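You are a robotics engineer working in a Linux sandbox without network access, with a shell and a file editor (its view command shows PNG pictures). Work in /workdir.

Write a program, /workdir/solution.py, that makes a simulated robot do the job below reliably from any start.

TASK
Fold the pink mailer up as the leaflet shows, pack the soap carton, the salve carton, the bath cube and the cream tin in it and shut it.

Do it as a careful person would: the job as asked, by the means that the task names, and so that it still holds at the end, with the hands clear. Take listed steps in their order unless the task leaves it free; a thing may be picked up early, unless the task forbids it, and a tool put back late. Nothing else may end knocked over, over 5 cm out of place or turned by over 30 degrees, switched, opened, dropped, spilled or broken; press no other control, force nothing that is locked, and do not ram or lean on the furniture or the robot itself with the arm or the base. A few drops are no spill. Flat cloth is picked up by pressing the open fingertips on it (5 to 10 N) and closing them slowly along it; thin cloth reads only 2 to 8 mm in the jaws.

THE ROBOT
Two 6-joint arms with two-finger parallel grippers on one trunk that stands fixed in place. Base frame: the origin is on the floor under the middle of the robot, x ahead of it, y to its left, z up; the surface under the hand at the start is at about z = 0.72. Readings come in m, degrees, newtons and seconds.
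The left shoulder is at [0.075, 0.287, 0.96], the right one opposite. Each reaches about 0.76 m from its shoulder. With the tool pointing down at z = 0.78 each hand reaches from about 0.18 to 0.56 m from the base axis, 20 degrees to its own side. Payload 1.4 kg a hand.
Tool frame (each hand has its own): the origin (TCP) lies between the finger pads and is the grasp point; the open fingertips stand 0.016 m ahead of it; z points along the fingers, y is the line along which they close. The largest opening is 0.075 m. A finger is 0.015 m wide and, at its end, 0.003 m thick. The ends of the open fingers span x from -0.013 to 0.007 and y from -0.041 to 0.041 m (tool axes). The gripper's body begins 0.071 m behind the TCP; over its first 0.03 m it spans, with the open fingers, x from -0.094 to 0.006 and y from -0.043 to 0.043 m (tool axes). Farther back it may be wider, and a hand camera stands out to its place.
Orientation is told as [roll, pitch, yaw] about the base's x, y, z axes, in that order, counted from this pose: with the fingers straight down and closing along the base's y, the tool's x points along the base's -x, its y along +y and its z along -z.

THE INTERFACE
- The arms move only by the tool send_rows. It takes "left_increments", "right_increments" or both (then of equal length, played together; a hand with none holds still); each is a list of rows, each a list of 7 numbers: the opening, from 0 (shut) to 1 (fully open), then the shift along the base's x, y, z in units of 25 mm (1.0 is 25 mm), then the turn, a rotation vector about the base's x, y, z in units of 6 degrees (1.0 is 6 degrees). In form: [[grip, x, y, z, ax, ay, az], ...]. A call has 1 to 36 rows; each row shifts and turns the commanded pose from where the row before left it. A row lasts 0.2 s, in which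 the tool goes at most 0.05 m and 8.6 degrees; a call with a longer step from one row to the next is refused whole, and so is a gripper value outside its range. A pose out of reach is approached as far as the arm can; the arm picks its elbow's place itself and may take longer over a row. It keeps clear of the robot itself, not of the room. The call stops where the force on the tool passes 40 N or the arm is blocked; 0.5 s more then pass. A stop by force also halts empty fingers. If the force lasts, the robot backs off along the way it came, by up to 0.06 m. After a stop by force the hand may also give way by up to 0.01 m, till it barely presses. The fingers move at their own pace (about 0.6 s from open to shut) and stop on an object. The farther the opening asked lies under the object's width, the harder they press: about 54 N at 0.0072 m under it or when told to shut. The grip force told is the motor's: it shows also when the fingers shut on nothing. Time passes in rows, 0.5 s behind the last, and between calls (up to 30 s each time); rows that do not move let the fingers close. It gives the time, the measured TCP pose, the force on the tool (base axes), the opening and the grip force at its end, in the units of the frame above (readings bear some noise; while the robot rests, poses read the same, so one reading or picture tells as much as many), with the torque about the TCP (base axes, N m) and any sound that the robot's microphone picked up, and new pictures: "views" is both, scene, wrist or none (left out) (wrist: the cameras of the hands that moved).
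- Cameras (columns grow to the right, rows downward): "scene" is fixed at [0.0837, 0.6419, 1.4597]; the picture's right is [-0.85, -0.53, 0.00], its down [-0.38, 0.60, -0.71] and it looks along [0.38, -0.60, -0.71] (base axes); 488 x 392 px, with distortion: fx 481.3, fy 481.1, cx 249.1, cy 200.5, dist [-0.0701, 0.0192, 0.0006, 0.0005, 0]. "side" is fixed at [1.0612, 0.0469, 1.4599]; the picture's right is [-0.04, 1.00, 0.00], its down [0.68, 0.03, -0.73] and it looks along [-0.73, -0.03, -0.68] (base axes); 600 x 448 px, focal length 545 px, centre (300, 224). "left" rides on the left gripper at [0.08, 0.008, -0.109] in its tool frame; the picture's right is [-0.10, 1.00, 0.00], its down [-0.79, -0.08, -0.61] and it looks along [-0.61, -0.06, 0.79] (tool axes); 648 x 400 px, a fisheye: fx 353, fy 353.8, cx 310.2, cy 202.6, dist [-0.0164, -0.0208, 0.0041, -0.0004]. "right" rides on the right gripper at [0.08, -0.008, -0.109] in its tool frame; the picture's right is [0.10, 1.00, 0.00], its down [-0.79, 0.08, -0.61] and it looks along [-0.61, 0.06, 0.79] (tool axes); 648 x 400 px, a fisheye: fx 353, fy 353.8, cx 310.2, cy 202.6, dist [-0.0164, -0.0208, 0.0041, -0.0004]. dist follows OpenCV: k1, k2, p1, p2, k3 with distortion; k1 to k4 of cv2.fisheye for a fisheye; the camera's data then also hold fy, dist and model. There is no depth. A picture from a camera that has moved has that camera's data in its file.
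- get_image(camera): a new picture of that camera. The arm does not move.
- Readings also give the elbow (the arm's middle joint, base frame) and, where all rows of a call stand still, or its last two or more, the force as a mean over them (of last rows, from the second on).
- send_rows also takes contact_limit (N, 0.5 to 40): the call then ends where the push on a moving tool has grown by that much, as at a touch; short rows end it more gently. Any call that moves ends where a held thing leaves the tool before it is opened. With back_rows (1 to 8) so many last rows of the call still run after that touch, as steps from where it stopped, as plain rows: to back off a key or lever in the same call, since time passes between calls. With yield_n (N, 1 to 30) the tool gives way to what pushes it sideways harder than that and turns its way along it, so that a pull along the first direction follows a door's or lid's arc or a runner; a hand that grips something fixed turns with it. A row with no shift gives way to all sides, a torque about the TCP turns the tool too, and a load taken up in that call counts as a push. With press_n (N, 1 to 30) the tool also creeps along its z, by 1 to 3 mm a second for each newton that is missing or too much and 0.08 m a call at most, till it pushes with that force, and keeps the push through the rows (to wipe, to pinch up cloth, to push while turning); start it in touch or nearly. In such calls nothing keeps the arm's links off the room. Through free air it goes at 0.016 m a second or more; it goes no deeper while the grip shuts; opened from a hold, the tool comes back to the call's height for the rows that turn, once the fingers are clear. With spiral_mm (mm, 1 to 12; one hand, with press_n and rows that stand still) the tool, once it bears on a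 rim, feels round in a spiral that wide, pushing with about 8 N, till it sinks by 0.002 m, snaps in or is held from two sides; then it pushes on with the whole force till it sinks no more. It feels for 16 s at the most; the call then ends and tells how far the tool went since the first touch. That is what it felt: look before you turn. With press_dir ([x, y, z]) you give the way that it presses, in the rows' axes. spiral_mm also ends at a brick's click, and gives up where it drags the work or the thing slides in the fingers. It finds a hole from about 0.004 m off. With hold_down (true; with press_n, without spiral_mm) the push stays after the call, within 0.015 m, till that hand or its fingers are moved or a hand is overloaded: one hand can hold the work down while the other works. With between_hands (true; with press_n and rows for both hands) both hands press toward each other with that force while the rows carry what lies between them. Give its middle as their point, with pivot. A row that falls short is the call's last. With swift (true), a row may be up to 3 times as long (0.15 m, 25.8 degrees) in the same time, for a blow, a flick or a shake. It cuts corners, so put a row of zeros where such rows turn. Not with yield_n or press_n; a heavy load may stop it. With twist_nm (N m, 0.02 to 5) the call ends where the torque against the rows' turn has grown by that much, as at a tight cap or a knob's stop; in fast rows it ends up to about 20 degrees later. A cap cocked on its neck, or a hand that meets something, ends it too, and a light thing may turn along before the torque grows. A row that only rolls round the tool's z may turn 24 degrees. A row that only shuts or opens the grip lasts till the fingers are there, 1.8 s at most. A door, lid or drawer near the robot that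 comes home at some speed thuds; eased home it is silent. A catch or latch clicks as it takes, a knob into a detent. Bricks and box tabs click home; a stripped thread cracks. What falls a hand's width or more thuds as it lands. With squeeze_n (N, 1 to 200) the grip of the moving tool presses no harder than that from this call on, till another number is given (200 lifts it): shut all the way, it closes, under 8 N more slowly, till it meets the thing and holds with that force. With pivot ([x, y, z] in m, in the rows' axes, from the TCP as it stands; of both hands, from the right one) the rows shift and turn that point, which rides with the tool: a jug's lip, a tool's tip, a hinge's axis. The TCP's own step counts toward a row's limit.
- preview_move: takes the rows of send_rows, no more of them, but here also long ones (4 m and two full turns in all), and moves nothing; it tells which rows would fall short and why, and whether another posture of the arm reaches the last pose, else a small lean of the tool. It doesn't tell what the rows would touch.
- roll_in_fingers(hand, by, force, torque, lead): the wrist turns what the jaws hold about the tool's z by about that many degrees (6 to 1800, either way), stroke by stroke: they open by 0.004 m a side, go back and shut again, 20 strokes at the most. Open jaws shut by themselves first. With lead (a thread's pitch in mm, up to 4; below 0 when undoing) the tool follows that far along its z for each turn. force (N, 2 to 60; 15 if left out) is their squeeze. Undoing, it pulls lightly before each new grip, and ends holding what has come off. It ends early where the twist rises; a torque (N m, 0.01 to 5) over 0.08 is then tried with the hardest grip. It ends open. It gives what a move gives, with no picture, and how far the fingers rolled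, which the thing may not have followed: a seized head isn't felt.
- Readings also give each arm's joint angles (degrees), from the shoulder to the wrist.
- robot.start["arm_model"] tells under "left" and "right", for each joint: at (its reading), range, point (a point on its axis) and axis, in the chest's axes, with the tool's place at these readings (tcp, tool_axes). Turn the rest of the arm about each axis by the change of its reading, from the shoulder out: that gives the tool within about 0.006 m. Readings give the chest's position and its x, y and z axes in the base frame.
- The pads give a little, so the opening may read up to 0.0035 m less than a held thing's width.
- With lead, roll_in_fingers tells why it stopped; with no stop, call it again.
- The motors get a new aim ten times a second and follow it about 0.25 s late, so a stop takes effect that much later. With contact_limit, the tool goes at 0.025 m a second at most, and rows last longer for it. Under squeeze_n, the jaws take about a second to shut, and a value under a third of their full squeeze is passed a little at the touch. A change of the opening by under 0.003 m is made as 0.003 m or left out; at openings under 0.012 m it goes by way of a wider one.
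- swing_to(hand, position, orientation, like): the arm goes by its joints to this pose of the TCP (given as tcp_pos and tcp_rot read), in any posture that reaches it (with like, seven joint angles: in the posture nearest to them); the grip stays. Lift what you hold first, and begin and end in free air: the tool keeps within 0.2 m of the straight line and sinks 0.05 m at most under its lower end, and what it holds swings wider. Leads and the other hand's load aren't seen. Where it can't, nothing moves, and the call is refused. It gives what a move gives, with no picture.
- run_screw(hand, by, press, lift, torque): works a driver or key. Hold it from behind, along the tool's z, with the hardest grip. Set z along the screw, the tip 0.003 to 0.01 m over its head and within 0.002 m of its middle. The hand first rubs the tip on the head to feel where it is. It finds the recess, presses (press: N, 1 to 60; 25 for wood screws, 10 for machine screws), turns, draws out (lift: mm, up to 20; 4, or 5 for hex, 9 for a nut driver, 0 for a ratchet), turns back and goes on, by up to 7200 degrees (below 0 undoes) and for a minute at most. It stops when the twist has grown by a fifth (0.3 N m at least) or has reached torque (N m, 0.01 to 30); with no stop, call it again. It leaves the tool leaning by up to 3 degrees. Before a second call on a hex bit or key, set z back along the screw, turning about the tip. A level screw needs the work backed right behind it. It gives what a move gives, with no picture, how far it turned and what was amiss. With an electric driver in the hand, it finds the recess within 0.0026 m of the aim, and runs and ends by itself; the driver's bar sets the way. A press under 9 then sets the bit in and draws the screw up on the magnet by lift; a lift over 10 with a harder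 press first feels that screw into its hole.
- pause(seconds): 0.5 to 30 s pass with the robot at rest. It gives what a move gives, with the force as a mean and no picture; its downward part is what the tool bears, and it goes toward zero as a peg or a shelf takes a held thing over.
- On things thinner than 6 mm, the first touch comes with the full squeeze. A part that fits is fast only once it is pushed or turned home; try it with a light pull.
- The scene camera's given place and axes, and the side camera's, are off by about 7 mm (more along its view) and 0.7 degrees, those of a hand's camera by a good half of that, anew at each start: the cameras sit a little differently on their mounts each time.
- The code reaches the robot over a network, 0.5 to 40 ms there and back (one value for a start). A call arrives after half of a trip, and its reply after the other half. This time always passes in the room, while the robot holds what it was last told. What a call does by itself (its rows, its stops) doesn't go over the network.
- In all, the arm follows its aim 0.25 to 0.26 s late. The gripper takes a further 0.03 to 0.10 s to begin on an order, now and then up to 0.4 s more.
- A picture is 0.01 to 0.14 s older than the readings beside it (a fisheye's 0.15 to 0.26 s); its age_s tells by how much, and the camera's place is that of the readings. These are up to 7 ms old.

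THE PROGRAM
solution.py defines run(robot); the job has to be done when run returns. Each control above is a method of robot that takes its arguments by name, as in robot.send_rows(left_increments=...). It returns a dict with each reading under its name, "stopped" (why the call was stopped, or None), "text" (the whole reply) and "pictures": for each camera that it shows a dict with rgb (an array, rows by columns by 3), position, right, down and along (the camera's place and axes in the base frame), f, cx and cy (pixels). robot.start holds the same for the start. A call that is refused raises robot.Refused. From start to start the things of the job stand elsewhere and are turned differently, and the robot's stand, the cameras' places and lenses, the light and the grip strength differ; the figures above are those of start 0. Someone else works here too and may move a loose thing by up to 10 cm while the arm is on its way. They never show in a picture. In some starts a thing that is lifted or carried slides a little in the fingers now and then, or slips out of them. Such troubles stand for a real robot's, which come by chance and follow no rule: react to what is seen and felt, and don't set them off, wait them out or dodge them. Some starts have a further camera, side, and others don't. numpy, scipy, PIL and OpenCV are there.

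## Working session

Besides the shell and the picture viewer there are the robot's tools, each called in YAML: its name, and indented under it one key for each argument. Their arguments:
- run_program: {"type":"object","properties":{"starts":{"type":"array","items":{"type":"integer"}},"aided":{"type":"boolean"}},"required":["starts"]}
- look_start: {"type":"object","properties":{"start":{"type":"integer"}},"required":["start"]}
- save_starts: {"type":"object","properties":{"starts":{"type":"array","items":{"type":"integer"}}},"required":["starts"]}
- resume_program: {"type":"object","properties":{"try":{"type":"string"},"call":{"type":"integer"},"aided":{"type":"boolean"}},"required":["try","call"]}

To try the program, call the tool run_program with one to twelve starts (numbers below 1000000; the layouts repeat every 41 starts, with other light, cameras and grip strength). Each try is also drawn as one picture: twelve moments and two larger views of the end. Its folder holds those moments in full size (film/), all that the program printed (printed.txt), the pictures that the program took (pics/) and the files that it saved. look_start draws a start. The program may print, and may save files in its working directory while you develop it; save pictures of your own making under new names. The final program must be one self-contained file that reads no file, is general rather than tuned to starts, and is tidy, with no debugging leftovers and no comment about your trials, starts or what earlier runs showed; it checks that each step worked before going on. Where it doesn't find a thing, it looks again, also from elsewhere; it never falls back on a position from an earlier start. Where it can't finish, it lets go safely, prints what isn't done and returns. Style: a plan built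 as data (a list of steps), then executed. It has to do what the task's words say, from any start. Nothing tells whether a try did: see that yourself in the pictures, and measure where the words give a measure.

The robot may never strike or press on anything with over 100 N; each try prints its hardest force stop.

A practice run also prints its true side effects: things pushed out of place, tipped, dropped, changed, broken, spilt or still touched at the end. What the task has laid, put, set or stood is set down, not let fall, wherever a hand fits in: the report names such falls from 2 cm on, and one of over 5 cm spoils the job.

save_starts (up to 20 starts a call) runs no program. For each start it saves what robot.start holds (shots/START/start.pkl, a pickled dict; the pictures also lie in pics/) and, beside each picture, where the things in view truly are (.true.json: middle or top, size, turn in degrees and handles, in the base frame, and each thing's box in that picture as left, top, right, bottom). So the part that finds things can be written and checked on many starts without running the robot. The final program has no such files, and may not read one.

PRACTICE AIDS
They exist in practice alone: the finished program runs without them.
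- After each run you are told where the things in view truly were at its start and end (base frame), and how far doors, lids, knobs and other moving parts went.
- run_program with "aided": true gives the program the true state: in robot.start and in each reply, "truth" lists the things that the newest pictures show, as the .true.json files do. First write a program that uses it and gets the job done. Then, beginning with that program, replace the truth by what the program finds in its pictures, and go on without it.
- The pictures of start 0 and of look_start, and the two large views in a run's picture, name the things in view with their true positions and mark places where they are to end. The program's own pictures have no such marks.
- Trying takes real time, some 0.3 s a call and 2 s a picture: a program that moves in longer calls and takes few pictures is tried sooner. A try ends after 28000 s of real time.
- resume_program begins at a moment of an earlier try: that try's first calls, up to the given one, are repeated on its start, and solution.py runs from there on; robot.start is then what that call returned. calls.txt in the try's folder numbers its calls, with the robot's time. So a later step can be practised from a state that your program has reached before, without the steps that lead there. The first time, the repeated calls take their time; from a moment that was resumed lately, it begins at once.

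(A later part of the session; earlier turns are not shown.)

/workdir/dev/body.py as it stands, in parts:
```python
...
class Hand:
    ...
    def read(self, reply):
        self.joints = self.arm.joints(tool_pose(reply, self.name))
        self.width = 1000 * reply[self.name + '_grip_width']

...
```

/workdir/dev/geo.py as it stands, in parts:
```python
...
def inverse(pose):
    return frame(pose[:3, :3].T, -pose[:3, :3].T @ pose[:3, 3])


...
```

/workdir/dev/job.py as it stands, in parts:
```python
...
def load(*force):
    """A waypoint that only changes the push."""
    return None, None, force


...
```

View /workdir/runs/139_start64/film.png

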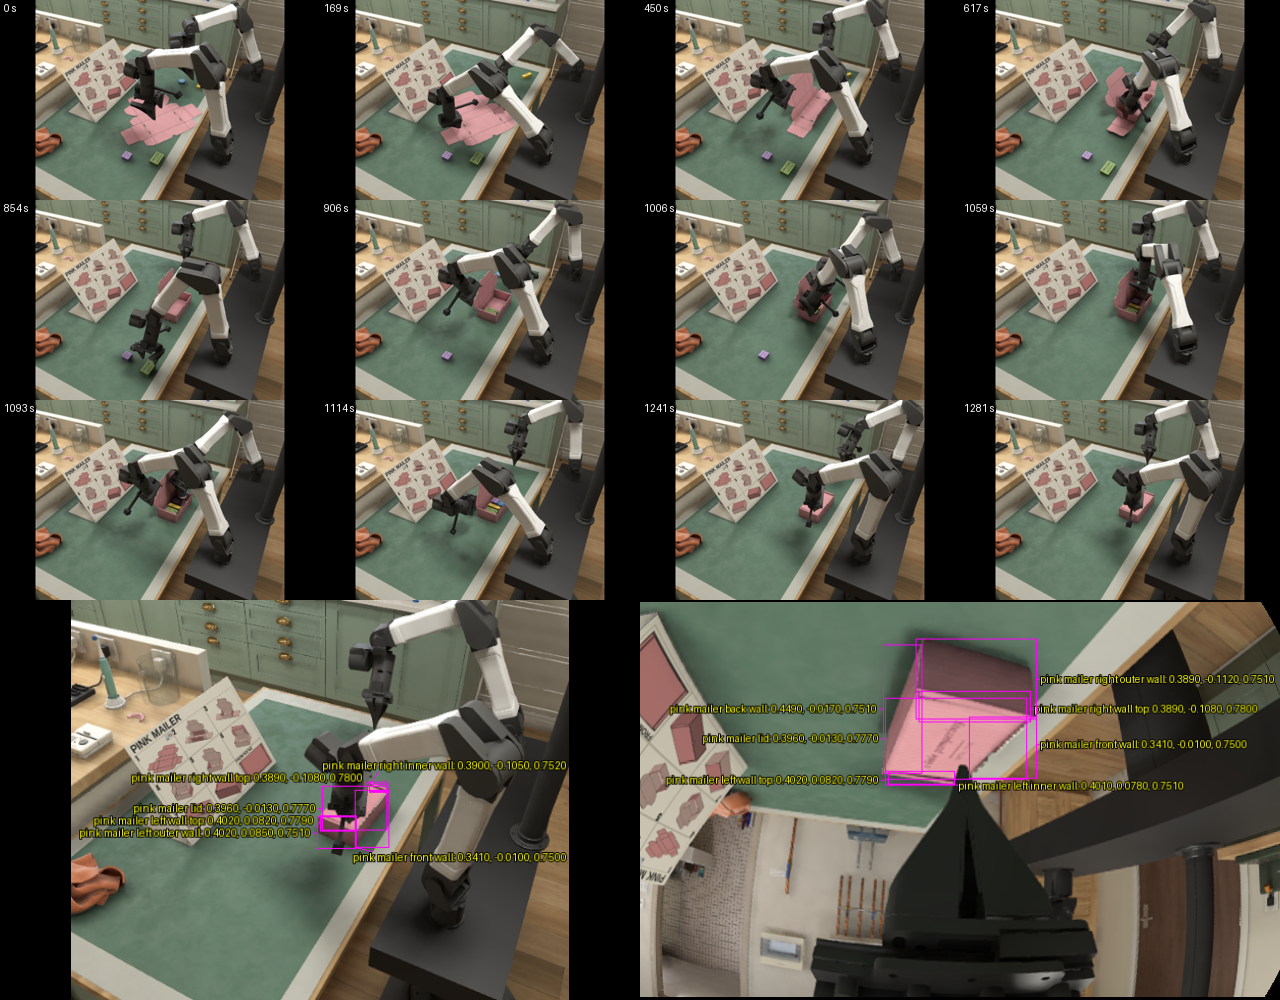

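```bash
cd /workdir/dev; cat > /tmp/trays.py <<'E'
import glob,json,os,sys,cv2,numpy as np
run=sys.argv[1];ims=[];ends=[]
for d in sorted(glob.glob(f'/workdir/runs/{run}_start*')):
    best=None
    for f in sorted(glob.glob(d+'/pics/*_right.json')):
        j=json.load(open(f));p=np.array(j['position']);a=np.array(j['along'])
        if abs(p[1])<0.12 and p[0]<0.33 and 0.9<p[2]<0.98 and abs(a[1])<0.25 and a[0]>0.45: best=f
    im=cv2.imread(best[:-4]+'png')[0:300,130:490] if best else np.zeros((300,360,3),np.uint8)
    cv2.putText(im,d.split('_')[-1]+' '+(os.path.basename(best)[:3] if best else ''),(2,14),0,0.5,(0,255,255),1);ims.append(im)
while len(ims)%4: ims.append(ims[0]*0)
cv2.imwrite('/tmp/m.png',np.vstack([np.hstack(ims[i:i+4]) for i in range(0,len(ims),4)]))
E
python3 /tmp/trays.py 139
```

```text
(no output)
```

View /tmp/m.png

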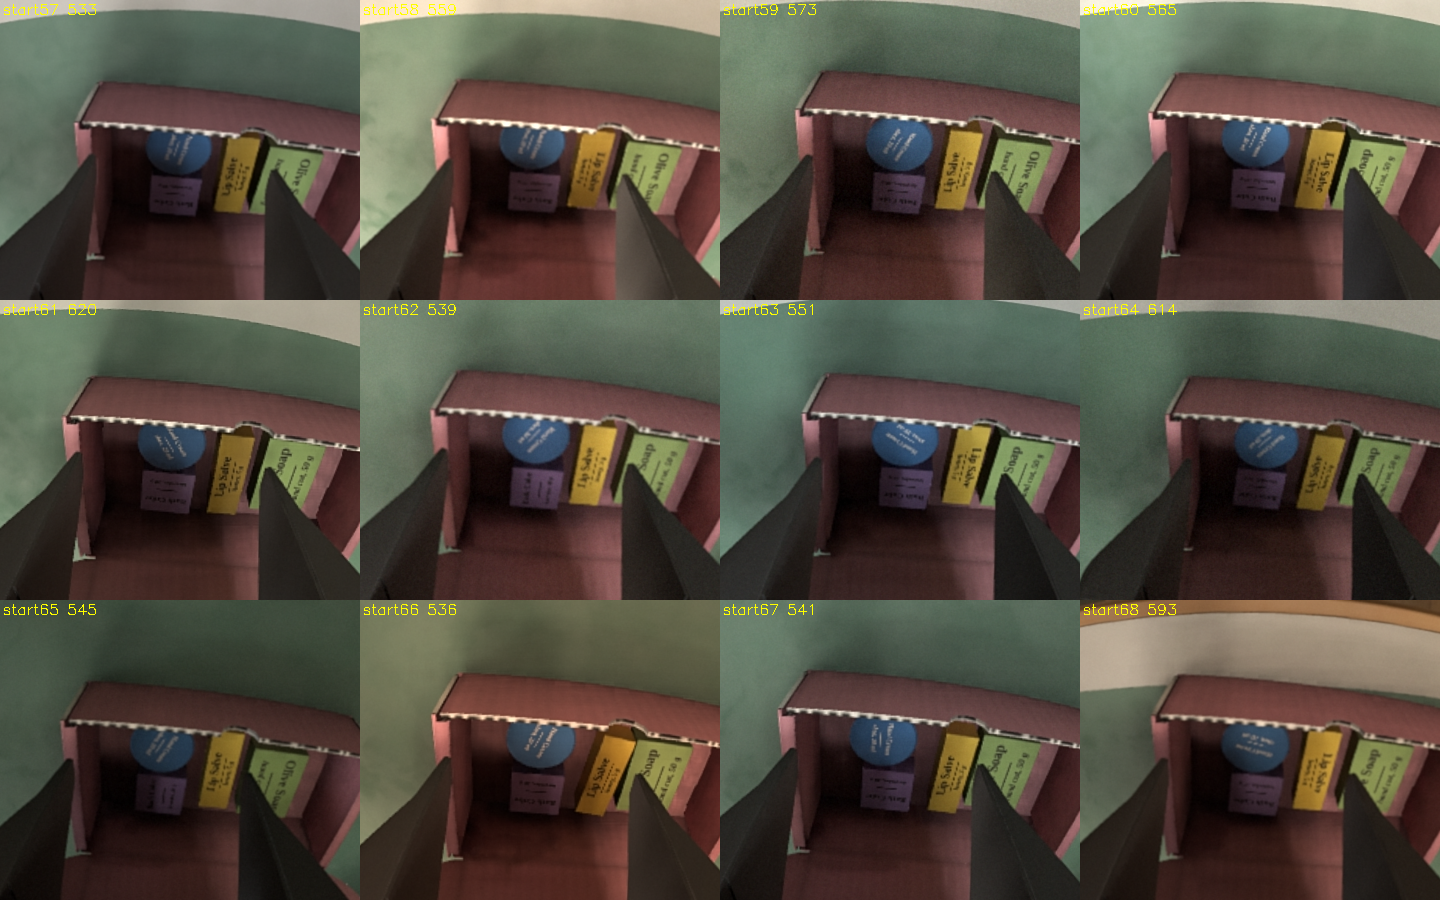

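```bash
cd /workdir/runs; ls 139_start66/pics | grep png | awk -F_ '$1>=425 && $1<=545' | grep -v "scene\|side" | tr '\n' ' '; cat > /tmp/t.py <<'E'
import glob,json,os,cv2,numpy as np
d='/workdir/runs/139_start66';ims=[]
for f in sorted(glob.glob(d+'/pics/*_right.json')+glob.glob(d+'/pics/*_left.json')):
    j=json.load(open(f));p=np.array(j['position']);a=np.array(j['along'])
    if int(os.path.basename(f)[:3])>420 and abs(p[1])<0.12 and p[0]<0.33 and 0.9<p[2]<0.98 and abs(a[1])<0.25 and a[0]>0.45:
        im=cv2.resize(cv2.imread(f[:-4]+'png')[70:260,190:470],None,fx=2.2,fy=2.2,interpolation=cv2.INTER_CUBIC);cv2.putText(im,os.path.basename(f),(2,14),0,0.5,(0,255,255),1);ims.append(im)
ims=ims[-4:]
while len(ims)%2: ims.append(ims[0]*0)
cv2.imwrite('/tmp/m.png',np.vstack([np.hstack(ims[i:i+2]) for i in range(0,len(ims),2)]))
ims=[]
for d in sorted(glob.glob('/workdir/runs/139_start*')):
    f=sorted(glob.glob(d+'/pics/*_right.png'))[-1];im=cv2.imread(f)[0:260,150:500];cv2.putText(im,d.split('_')[-1],(2,14),0,0.5,(0,255,255),1);ims.append(im)
cv2.imwrite('/tmp/e.png',np.vstack([np.hstack(ims[i:i+4]) for i in range(0,len(ims),4)]))
E
python3 /tmp/t.py
```

```text
431_left.png 435_left.png 444_left.png 448_left.png 449_right.png 453_right.png 461_right.png 465_right.png 474_right.png 479_left.png 480_right.png 484_left.png 492_left.png 496_left.png 505_left.png 510_left.png 511_right.png 515_right.png 523_right.png 527_right.png 536_right.png 541_left.png 542_right.png 
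```

View /tmp/m.png

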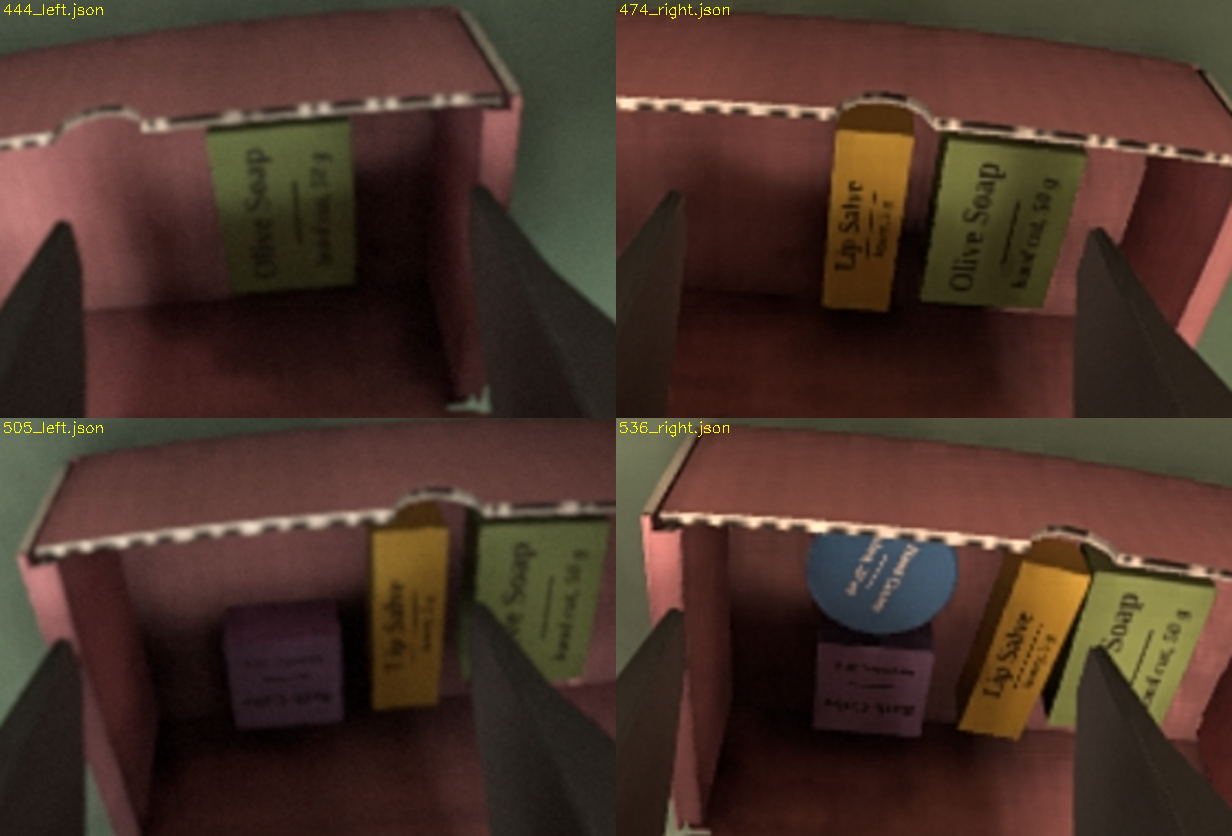

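View /tmp/e.png

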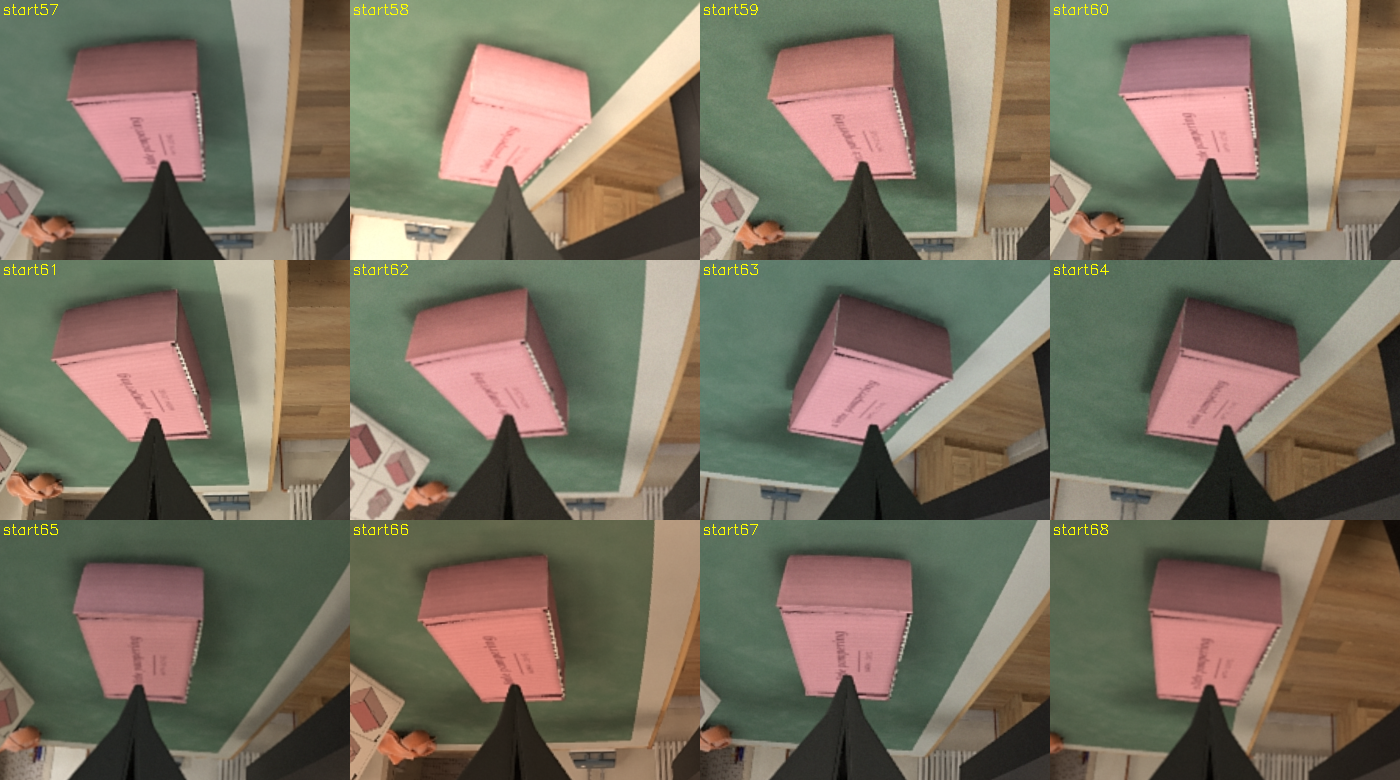

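```bash
cd /workdir/runs; head -3 139_start61/calls.txt; cat > /tmp/t.py <<'E'
import glob,json,os,numpy as np
for s in (61,64,62):
    d=f'/workdir/runs/139_start{s}';print(s)
    for f in sorted(glob.glob(d+'/pics/*_left.json')):
        n=int(os.path.basename(f)[:3])
        if n>470 and n<630:
            j=json.load(open(f));print('  ',n,np.round(j['position'],3),np.round(j['along'],2))
E
python3 /tmp/t.py; sed -n 500,545p 139_start61/calls.txt | tr '\n' ';'
```

```text
1 0.1 s get_image
2 0.2 s get_image
3 0.3 s get_image
61
   473 [0.26  0.048 0.94 ] [ 0.65 -0.09 -0.76]
   478 [0.47  0.327 0.941] [-0.23 -0.93 -0.28]
   509 [0.472 0.326 0.941] [-0.24 -0.93 -0.28]
   514 [0.334 0.386 0.823] [ 0.97 -0.01 -0.25]
   522 [0.27  0.18  0.854] [ 0.96 -0.09 -0.26]
   526 [ 0.266 -0.034  0.857] [ 0.96 -0.09 -0.28]
   539 [0.384 0.177 0.943] [-0.   -0.96 -0.27]
   551 [0.258 0.106 0.829] [ 0.9  -0.08 -0.43]
   560 [0.385 0.338 0.945] [ 0.02 -0.96 -0.28]
   565 [0.333 0.385 0.824] [ 0.97  0.01 -0.26]
   569 [0.346 0.388 0.823] [ 0.97  0.02 -0.26]
   577 [0.27  0.186 0.853] [ 0.96 -0.09 -0.25]
   581 [ 0.264 -0.03   0.858] [ 0.96 -0.09 -0.27]
   590 [ 0.261 -0.026  0.941] [ 0.65 -0.1  -0.75]
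   594 [0.383 0.34  0.942] [ 0.01 -0.96 -0.28]
   624 [0.382 0.34  0.94 ] [ 0.01 -0.96 -0.28]
   629 [0.466 0.305 0.803] [-0.08 -0.96  0.28]
64
   471 [0.484 0.314 0.944] [-0.31 -0.9  -0.3 ]
   501 [0.484 0.313 0.943] [-0.31 -0.9  -0.3 ]
   506 [0.315 0.412 0.828] [ 0.94 -0.16 -0.3 ]
   514 [0.276 0.191 0.855] [ 0.94 -0.16 -0.29]
   518 [ 0.272 -0.018  0.855] [ 0.94 -0.15 -0.3 ]
   531 [0.485 0.163 0.945] [-0.31 -0.9  -0.3 ]
   543 [0.266 0.11  0.833] [ 0.88 -0.15 -0.46]
   552 [0.482 0.314 0.944] [-0.3 -0.9 -0.3]
   557 [0.312 0.412 0.828] [ 0.94 -0.16 -0.3 ]
   561 [0.329 0.42  0.826] [ 0.94 -0.19 -0.29]
   569 [0.277 0.189 0.855] [ 0.94 -0.17 -0.29]
   573 [ 0.269 -0.025  0.857] [ 0.94 -0.18 -0.3 ]
   582 [ 0.264 -0.023  0.943] [ 0.62 -0.16 -0.77]
   587 [0.482 0.312 0.945] [-0.31 -0.9  -0.3 ]
   618 [0.482 0.313 0.944] [-0.3  -0.91 -0.29]
   623 [0.486 0.284 0.805] [-0.16 -0.95  0.26]
62
   474 [0.474 0.323 0.943] [-0.22 -0.93 -0.3 ]
   479 [0.261 0.455 0.826] [ 0.96 -0.03 -0.29]
   483 [0.291 0.352 0.825] [ 0.27  0.92 -0.28]
   487 [0.343 0.343 0.823] [-0.06  0.96 -0.27]
   495 [0.277 0.171 0.854] [ 0.96 -0.01 -0.28]
   499 [ 0.282 -0.044  0.858] [ 0.96 -0.01 -0.29]
   508 [ 0.272 -0.044  0.941] [ 0.65 -0.02 -0.76]
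   513 [0.471 0.322 0.944] [-0.22 -0.93 -0.3 ]
   543 [0.472 0.322 0.944] [-0.22 -0.93 -0.3 ]
   548 [0.461 0.294 0.802] [-0.01 -0.97  0.26]
   572 [0.46  0.299 0.808] [-0.01 -0.97  0.26]
500 993.1 s send_rows;501 995.7 s send_rows;502 997.0 s send_rows;503 1000.6 s send_rows;504 1002.8 s send_rows;505 1002.9 s get_image;506 1003.0 s get_image;507 1003.0 s get_image;508 1003.1 s get_image;509 1007.6 s send_rows;510 1010.0 s send_rows;511 1011.2 s send_rows;512 1016.0 s send_rows;513 1018.4 s send_rows;514 1019.6 s send_rows;515 1020.7 s send_rows;516 1025.4 s send_rows;517 1025.4 s get_image;518 1025.5 s get_image;519 1025.6 s get_image;520 1025.7 s get_image;521 1026.6 s send_rows;522 1028.6 s send_rows;523 1030.5 s send_rows;524 1035.4 s send_rows;525 1041.1 s send_rows;526 1041.2 s get_image;527 1041.2 s get_image;528 1041.3 s get_image;529 1041.4 s get_image;530 1045.8 s send_rows;531 1045.8 s get_image;532 1045.9 s get_image;533 1046.0 s get_image;534 1047.2 s send_rows;535 1047.2 s get_image;536 1047.3 s get_image;537 1047.4 s get_image;538 1049.1 s send_rows;539 1050.6 s send_rows;540 1053.6 s send_rows;541 1058.3 s send_rows;542 1060.3 s send_rows;543 1060.3 s get_image;544 1060.4 s get_image;545 1060.5 s get_image;
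```

```bash
cd /workdir/runs; grep -l "does not go down" */printed.txt | tr '\n' ' '; echo; grep -H "does not go down" 1[23]*/printed.txt 1[23]*/out.txt 2>/dev/null | cut -c1-140; cat > /tmp/t.py <<'E'
from harness import *
import glob
for f in sorted(glob.glob('/workdir/runs/13[28]_start*/log.pkl')):
    L=pickle.load(open(f,'rb'));S=pickle.load(open(f[:-7]+'state_00.pkl','rb'));H=S['job']['body'].hands;o=[]
    for e in L:
        if e['call']=='send_rows' and 'pack' in e['where']:
            for n in H:
                if n+'_increments' in e['args']:
                    g=inverse(e['M'])@e['goal'][n][0]
                    if abs(g[0,3]-39)<1 and g[1,3]>5 and g[2,3]<50 and e['goal'][n][5]==0:
                        h=H[n];h.read(e);a=inverse(e['M'])@h.pose;o.append(f"{n[0]} z{g[2,3]:.0f} {(a-g)[:3,3].round(1)}")
    print(f.split('/')[-2],*o)
E
cd ../dev; python3 - < /tmp/t.py
```

```text
118_start13/printed.txt 118_start24/printed.txt 118_start3/printed.txt 136_start91/printed.txt 139_start61/printed.txt 139_start64/printed.txt 
136_start91/printed.txt:fold the right side wall: the inner wall does not go down
139_start61/printed.txt:pack the bath cube: the bath cube does not go down
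139_start64/printed.txt:pack the bath cube: the bath cube does not go down
132_start16 l z41 [ 2.  -1.1 -0. ] l z11 [ 0.2 -3.5 -0.4]
132_start17 l z41 [-0.   1.1 -0.7] l z11 [-0.7 -2.2 -0.1]
132_start20 l z41 [ 0.8 -2.3 -1.2] l z11 [ 1.1 -2.7  0.3]
132_start21 l z41 [ 2.  -1.6 -0.6] l z11 [-0.3 -3.9  0.6]
132_start22 l z41 [-0.  -3.2 -2.2] l z11 [-0.1 -3.7 -1.8]
132_start24 l z41 [ 1.3 -3.1 -1.7] l z11 [-1.3 -1.1  1.6]
132_start25 l z41 [-0.4  0.4  0.1] l z11 [-1.1 -2.6  1.8]
132_start26 l z41 [1.4 2.2 1.1] l z11 [-2.2 -3.4 -0.4]
132_start28 l z41 [-2.1  2.7  4.3] l z11 [-3.5 -1.5 -1.3]
132_start29 l z41 [ 0.5 -1.8 -1.7] l z11 [-0.4 -2.6  0.9]
132_start31 l z41 [0.9 0.1 1.3] l z11 [-3.2 -3.7  0.6]
138_start30 l z41 [ 2.2 -2.8  0.6] l z11 [-0.4 -4.7 -1.2]
138_start42 l z41 [-1.   4.4  1.2] l z11 [-1.7  0.3  1.4]
138_start44 l z41 [ 2.5  0.9 -0.1] l z11 [-0.6 -2.3  1.6]
```

```bash
cd /workdir/runs; cat 139_start61/pics/526_left.json | tr -d ' \n' | cut -c1-500; echo; python3 - <<'E'
for s,a,b in ((61,470,520),(64,465,515)):
    L=[l.split() for l in open(f'/workdir/runs/139_start{s}/calls.txt')]
    print(s,' '.join(f"{l[0]}:{'P' if l[3]=='get_image' else round(float(l[1])-float(p[1]),1)}" for p,l in zip(L,L[1:]) if a<=int(l[0])<=b))
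E
cd 139_start61/pics; python3 - <<'E'
import cv2,numpy as np
F=['526_left','528_side','581_left','583_side','../../139_start64/pics/518_left','../../139_start64/pics/519_scene']
ims=[]
for f in F:
    im=cv2.imread(f+'.png')
    if im is None: print('none',f);im=np.zeros((400,648,3),np.uint8)
    im=cv2.resize(im,(648,440));cv2.putText(im,f[-22:],(2,14),0,0.5,(0,255,255),1);ims.append(im)
cv2.imwrite('/tmp/m.png',np.vstack([np.hstack(ims[i:i+2]) for i in range(0,6,2)]))
E
```

```text
{"position":[0.2663,-0.0338,0.8573],"right":[0.0996,0.9944,0.0375],"down":[0.2732,-0.0636,0.9598],"along":[0.9568,-0.0853,-0.278],"f":353.0,"cx":310.2,"cy":202.6,"fy":353.8,"dist":[-0.0164,-0.0208,0.0041,-0.0004],"model":"fisheye","age_s":0.208}

61 470:P 471:P 472:P 473:8.2 474:0.9 475:P 476:P 477:P 478:P 479:4.3 480:P 481:P 482:P 483:1.7 484:1.6 485:2.9 486:4.8 487:1.9 488:P 489:P 490:P 491:5.4 492:P 493:P 494:P 495:1.8 496:8.0 497:0.7 498:3.2 499:1.2 500:1.1 501:2.6 502:1.3 503:3.6 504:2.2 505:P 506:P 507:P 508:P 509:4.5 510:2.4 511:1.2 512:4.8 513:2.4 514:1.2 515:1.1 516:4.7 517:P 518:P 519:P 520:P
64 465:P 466:8.2 467:P 468:P 469:P 470:P 471:4.0 472:P 473:P 474:P 475:1.6 476:1.5 477:2.8 478:4.8 479:1.9 480:P 481:P 482:P 483:5.4 484:P 485:P 486:P 487:2.3 488:8.0 489:0.7 490:3.7 491:1.1 492:1.3 493:2.6 494:1.4 495:3.8 496:2.2 497:P 498:P 499:P 500:P 501:5.3 502:2.8 503:1.1 504:4.5 505:2.4 506:1.2 507:1.2 508:4.6 509:P 510:P 511:P 512:P 513:1.0 514:2.0 515:1.9
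```

View /tmp/m.png

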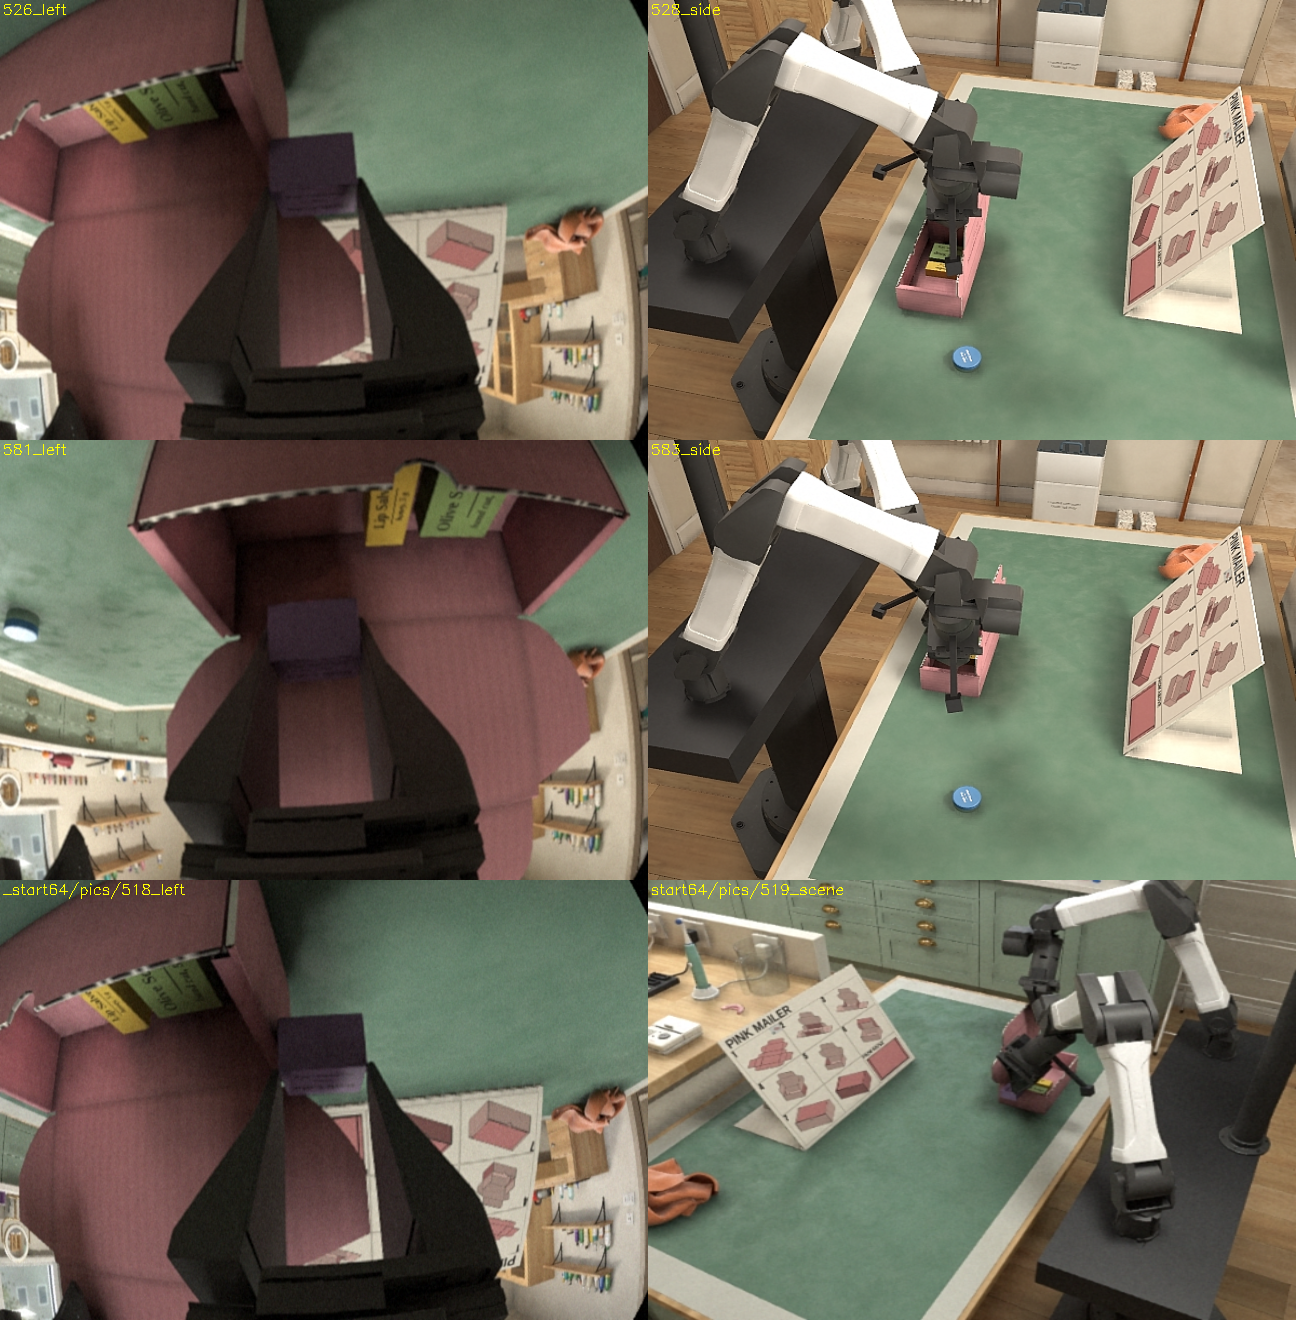

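```bash
cd /workdir/runs/139_start61/pics; python3 - <<'E'
import cv2,numpy as np
F=[('522_left',None),('524_side',(170,120,400,340)),('528_side',(170,120,400,340)),('523_scene',(180,40,430,290)),('527_scene',(180,40,430,290)),('582_scene',(180,40,430,290))]
ims=[]
for f,b in F:
    im=cv2.imread(f+'.png')
    if b: im=im[b[1]:b[3],b[0]:b[2]]
    im=cv2.resize(im,(520,480),interpolation=cv2.INTER_CUBIC);cv2.putText(im,f[-22:],(2,14),0,0.5,(0,255,255),1);ims.append(im)
cv2.imwrite('/tmp/m.png',np.vstack([np.hstack(ims[i:i+3]) for i in range(0,6,3)]))
E
cd /workdir/dev; sed -n 28,246p sight.py
```

```text
    return np.stack([logs[..., 0] - logs[..., 1], logs[..., 2] - logs[..., 1]])


def cast_of(picture, pose):
    """How far a camera's colours are off, beyond what does no harm; the picture must show much of the table."""
    table = np.stack(np.meshgrid(np.arange(250, 650, 4), np.arange(-450, 450, 4), 0), -1)[:, :, 0]
    colours = sample(cv2.blur(picture['rgb'].astype(np.float32), (3, 3)), project(picture, pose, table))
    red, blue = tint = tints(colours)
    mat = (red < -0.03) & (blue < 0.05) & (blue > -0.4) & (red + blue < -0.18) & (colours.max(-1) > 60)
    cast = np.median(tint[:, mat], axis=1) - MAT_TINT if mat.sum() > 300 else np.zeros(2)
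    return cast - np.clip(cast, (-0.05, -0.025), (0.01, 0.025))


class View:
    """A picture, its camera's pose in the world and how well that is known (mm, degrees)."""

    def __init__(self, picture, pose, doubt, balls=(), hand=None, cast=(0, 0)):
        self.picture, self.pose, self.doubt, self.hand, self.screen = picture, pose, doubt, hand, None
        self.grain = 1.25 * max(pose[2, 3], 150) / picture['f']
        self.rgb = picture['rgb'].astype(np.float32)
        soft = cv2.GaussianBlur(self.rgb, (0, 0), 0.8)
        tint, light = tints(soft) - np.float32(cast)[:, None, None], soft.max(-1)
        self.masks = {name: COLOURS[name][0](*tint, light) for name in ('mailer', 'mat')}
        mat = self.masks['mat'] & (light > 60)
        if mat.sum() > 3000:
            tint -= (np.median(tint[:, mat], axis=1) - MAT_TINT)[:, None, None]
        self.masks.update({name: COLOURS[name][0](*tint, light) for name in GOODS})
        robot = (light < 85).astype(np.uint8)
        for *centre, radius in balls:
            far = np.linalg.norm(centre - pose[:3, 3])
            if (centre - pose[:3, 3]) @ pose[:3, 2] > 0.4 * far:
                cv2.circle(robot, self.pixels(centre).astype(int).tolist(), int(picture['f'] * (1.8 * radius + 14) / far), 1, -1)
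        self.robot, self.glare, self.known = robot > 0, soft.min(-1) > 200, {}

    def corrected(self, by):
        view = copy.copy(self)
        view.pose = shifted(self.pose, by)
        return view

    def pixels(self, points):
        return project(self.picture, self.pose, points)

    def evidence(self, name):
        """1 where a thing shows, -1 where it does not, 0 where something may hide it."""
        if name not in self.known:
            hidden = self.robot & ~self.masks['mat'] | np.any([self.masks[other] for other in GOODS], 0)
            if name in GOODS:
                hidden |= self.glare | (self.screen is not None and self.draw(self.screen, backs=True) > 0)
            self.known[name] = np.where(self.masks[name], 1, np.where(hidden, 0, -1)).astype(np.float32)
        return self.known[name]

    def draw(self, thing, backs=False):
        """The thing's silhouette; with backs, only of the panels that turn their outside to the camera."""
        mask = np.zeros(self.rgb.shape[:2], np.uint8)
        form, poses = thing.form, thing.part_poses
        corners = np.round(16 * self.pixels(thing.place(form.loops, form.loop_part))).astype(np.int32)
        for (part, _), loop in zip(form.faces, np.split(corners, form.loop_ends)):
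            if not backs or (self.pose - poses[part])[:3, 3] @ poses[part, :3, 2] < 0:
                cv2.fillPoly(mask, [loop], 255, shift=4)
        return mask

    def agreement(self, thing):
        """The areas (square mm) in the thing's outline that show it, and that show something else."""
        inside = self.evidence(thing.name)[self.draw(thing) > 0]
        return self.grain ** 2 * np.array([np.count_nonzero(inside > 0), np.count_nonzero(inside < 0)])

    def match_edges(self, thing, reach):
        """The rim points on the thing's outline, its normals there, and the pixels where the picture has that edge."""
        form = thing.form
        rim = thing.place(form.rim, form.rim_part)
        spots = self.pixels(rim)
        along = unit(self.pixels(thing.place(form.rim + form.along, form.rim_part)) - spots)
        normals = np.c_[along[:, 1], -along[:, 0]]
        ahead, behind, far_ahead, far_behind = sample(
            self.draw(thing), spots + np.array([1.5, -1.5, 4, -4])[:, None, None] * normals, 128)
        normals[ahead > behind] *= -1
        twins = self.pixels(thing.place(form.rim + np.outer(form.across, Z), form.rim_part))
        keep = np.flatnonzero((np.minimum(ahead, behind) < 60) & (np.maximum(ahead, behind) > 200)
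                              & (np.minimum(far_ahead, far_behind) < 30) & (((twins - spots) * normals).sum(1) <= 0))
        if not len(keep):
            return keep, rim[keep], normals[keep], spots[keep]
        steps = np.arange(-reach - 3, reach + 3.1, 0.5)
        line = spots[keep, None] + steps[:, None] * normals[keep, None]
        signal = sample(self.rgb @ np.array(COLOURS[thing.name][1], np.float32), line)
        shows = sample(self.evidence(thing.name), line)
        drop = np.where((shows[:, :-12] > 0.5) & (shows[:, 12:] < -0.5), signal[:, 4:-8] - signal[:, 8:-4], 0)
        steps, rows = steps[6:-6], np.arange(len(keep))
        best = (np.minimum(drop, 0.2 * drop + 24) / (1 + (steps / reach) ** 2)).argmax(1)
        window = np.clip(best[:, None] + np.arange(-3, 4), 0, len(steps) - 1)
        weights = np.maximum(drop[rows[:, None], window] - 0.5 * drop[rows, best][:, None], 0) + 1e-9
        found = spots[keep] + ((weights * steps[window]).sum(1) / weights.sum(1))[:, None] * normals[keep]
        strong = drop[rows, best] > 10
        return keep[strong], rim[keep[strong]], normals[keep[strong]], found[strong]

    def equations(self, thing, reach):
        """How far the outline is off at each edge point, and how that changes with the thing and with the camera."""
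        reach = max(3, round(reach / self.grain))
        index, points, normals, found = self.match_edges(thing, reach)
        spots, form = self.pixels(points), thing.form
        slope = np.stack([((self.pixels(points + 0.1 * axis) - spots) * normals).sum(1) / 0.1 for axis in (X, Y, Z)], 1)

        def turning(centre):
            return np.radians(np.cross(points - centre, slope))

        columns = [slope[:, 0], slope[:, 1], turning(thing.pose[:3, 3])[:, 2]]
        for number, crease in enumerate(form.creases):
            (_, point, axis, _), pose = form.parts[crease], thing.part_poses[number + 1]
            columns.append(turning(carry(pose, (*point, CARD / 2))) @ pose[:3, :3] @ axis
                           * form.carries[form.rim_part[index], number])
        misses = ((found - spots) * normals).sum(1)
        weights = 0.7 / np.sqrt(1 + (5 * misses / reach) ** 2) / max(1.0, reach / 8)
        return (weights[:, None] * np.stack(columns, 1), -weights[:, None] * np.c_[slope, turning(self.pose[:3, 3])],
                weights * misses)


def shifted(pose, six):
    """A pose moved along and turned about the world's axes, round its own origin."""
    return frame(turn(six[3:]) @ pose[:3, :3], pose[:3, 3] + six[:3])


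def fit(thing, views, doubt, reaches):
    """Fits a thing's outline to the pictures, within the doubts on its x, y, yaw and creases and on the cameras.

    Gives the thing, each camera's correction, and the inverse covariance of all that.
    """
    count = len(doubt)
    prior = 1 / np.concatenate([doubt] + [np.repeat(view.doubt, 3) for view in views]) ** 2
    change, now = np.zeros(len(prior)), thing
    for reach in reaches:
        normal, pull = np.diag(prior), -prior * change
        for number, view in enumerate(views):
            own = np.r_[:count, count + 6 * number:count + 6 * number + 6]
            by_thing, by_camera, misses = view.corrected(change[own[count:]]).equations(now, reach)
            slopes = np.c_[by_thing, by_camera]
            normal[np.ix_(own, own)] += slopes.T @ slopes
            pull[own] += slopes.T @ misses
        change += np.linalg.solve(normal, pull)
        now = thing.changed(shifted(thing.pose, np.r_[change[:2], 0, 0, 0, change[2]]),
                            {name: thing.angles[name] + by for name, by in zip(thing.form.creases, change[3:count])})
    return now, change[count:].reshape(-1, 6), normal


def agreement(thing, views):
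    return sum(view.agreement(thing) for view in views)


def merit(thing, views):
    return agreement(thing, views) @ [1, -1] / len(views)


CELL = 5.0
GROUND = np.stack(np.meshgrid(np.arange(100, 900, CELL), np.arange(-650, 650, CELL), indexing='ij'), -1)


def from_above(views, image, height):
    """Each view's image laid out on the level plane at that height."""
    plane = np.dstack([GROUND, np.full(GROUND.shape[:2], height)])
    return np.array([sample(image(view), view.pixels(plane)) for view in views])


def search(thing, views, yaws, allowed=1.0):
    """The thing at the place on the table where the pictures show most of it."""
    local = carry(inverse(thing.pose), thing.points)
    base = thing.pose[2, 3]
    levels = np.round(local[:, 2] / 20) * 20
    layers = {level: from_above(views, lambda view: view.evidence(thing.name), base + level).sum(0)
              for level in np.unique(levels)}
    if thing.name in GOODS:
        layers = {level: layer - 0.7 * cv2.blur(layer, (19, 19)) for level, layer in layers.items()}
    half, best = int(np.hypot(*local[:, :2].T).max() / CELL) + 1, []
    for yaw in yaws:
        cells = np.round(carry(on_table(0, 0, yaw), local)[:, :2] / CELL).astype(int) + half
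        score = 0
        for level, layer in layers.items():
            kernel = np.zeros((2 * half + 1, 2 * half + 1), np.float32)
            np.add.at(kernel, tuple(cells[levels == level].T), 1)
            score = score + cv2.filter2D(layer, -1, kernel, borderType=cv2.BORDER_CONSTANT)
        score = np.where(allowed, score, -1e9)
        best.append((score.max(), yaw, *GROUND[np.unravel_index(score.argmax(), score.shape)]))
    _, yaw, x, y = max(best)
    return thing.changed(on_table(x, y, yaw, base))


def near(point, radius):
    return np.linalg.norm(GROUND - point[:2], axis=-1) < radius


def try_angles(thing, views, loose):
    """The thing with the loose creases bent, up to their limits, as suits the pictures best; in doubt they stay."""
    for crease, most in loose.items():
        options = [thing] + [thing.changed(angles={crease: angle}) for angle in range(-10, min(most, 130) + 1, 10)]
        thing = max(options, key=lambda option: merit(option, views) - 60 * (option is not options[0])
                    - abs(option.angles[crease] - options[0].angles[crease]))
    return thing


def follow(expected, views, loose, locked):
    """Fits the mailer near where it is expected, or anywhere if it is not there. Gives it and the cameras' corrections."""
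    doubt = [12, 12, 5] + [25 if crease in loose else 0.3 if crease in locked else 3 for crease in BLANK.creases]

    def settle(guess, rounds):
        guess = fit(guess, views, np.minimum(doubt, 12), (20, 14, 10))[0]
        for _ in range(rounds):
            guess = try_angles(guess, views, loose)
        guess = guess.changed(angles={name: angle for name, angle in expected.angles.items() if name not in loose})
        return fit(guess, views, doubt, (14, 10, 7, 5, 4, 3, 3))[:2]

    found = settle(expected, 0)
    if loose:
        tried = settle(expected, 1)
        found = tried if merit(tried[0], views) > merit(found[0], views) + 30 else found
    right, wrong = agreement(found[0], views)
    if wrong > 0.06 * right:
        yaws = yaw_of(expected.pose) + np.arange(-60, 61, 5)
        guesses = search(expected, views, yaws, near(expected.pose[:3, 3], 150)), try_angles(expected, views, loose)
        best = max((settle(guess, 2) for guess in guesses), key=lambda result: merit(result[0], views))
        if merit(best[0], views) > merit(found[0], views) + 0.02 * right / len(views):
            return best
    return found
```

View /tmp/m.png

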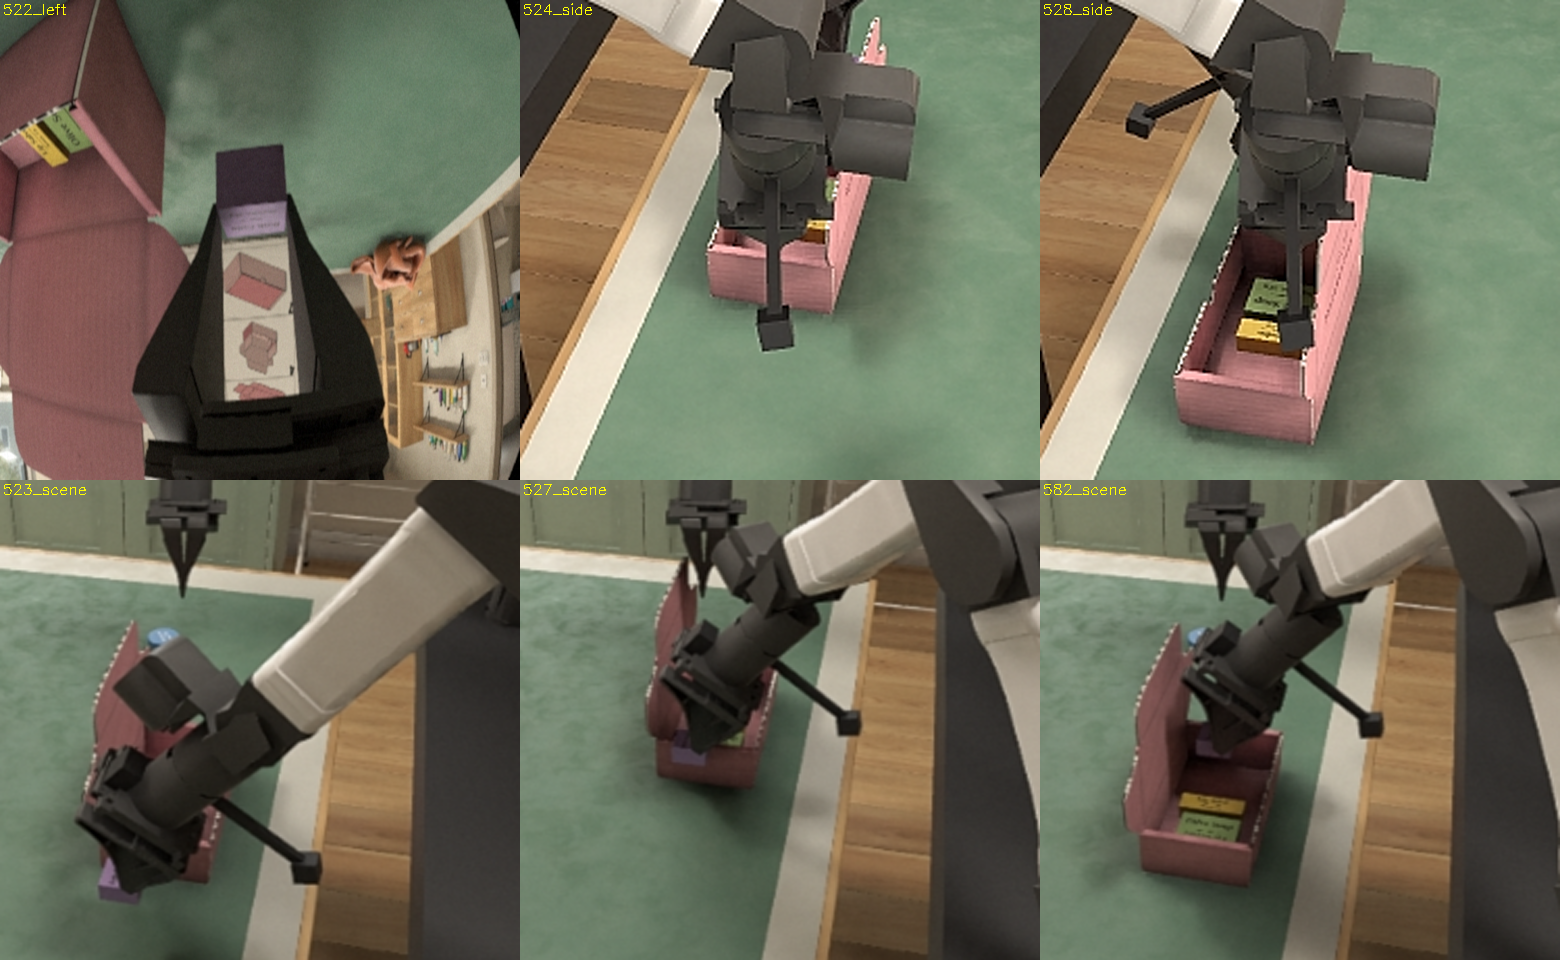

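```bash
cd /workdir/dev; cat > /tmp/t.py <<'E'
import glob,json,os,cv2,numpy as np
def ground(j,u,v,z):
    d=np.array(j['along'])+np.array(j['right'])*(u-j['cx'])/j['f']+np.array(j['down'])*(v-j['cy'])/j['f'];p=np.array(j['position']);return 1000*(p+d*(z-p[2])/d[2])
j=json.load(open('/workdir/runs/139_start61/pics/524_side.json'))
a=ground(j,170+313*230/520,120+312*220/480,0.72);b=ground(j,170+272*230/520,120+442*220/480,0.72);print(a,b,b-a)
ims=[]
for d in sorted(glob.glob('/workdir/runs/139_start*')):
    for f in sorted(glob.glob(d+'/pics/*_left.json')):
        j=json.load(open(f));p=np.array(j['position']);a=np.array(j['along'])
        if int(os.path.basename(f)[:3])>400 and 0.845<p[2]<0.865 and a[0]>0.9 and -0.33<a[2]<-0.2 and 0.12<p[1]<0.24:
            im=cv2.resize(cv2.imread(f[:-4]+'png')[100:230,240:390],None,fx=1.9,fy=1.9,interpolation=cv2.INTER_CUBIC)
            im=(255*(im/255.)**0.6).astype(np.uint8);cv2.putText(im,d[-2:]+' '+os.path.basename(f)[:3]+f' z{p[2]}',(2,14),0,0.5,(0,255,255),1);ims.append(im)
while len(ims)%5: ims.append(ims[0]*0)
cv2.imwrite('/tmp/m.png',np.vstack([np.hstack(ims[i:i+5]) for i in range(0,len(ims),5)]))
E
python3 /tmp/t.py
```

```text
[458.11032625 -89.07974194 720.        ] [ 456.59787147 -244.90149643  720.        ] [-1.51245478e+00 -1.55821754e+02  1.13686838e-13]
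```

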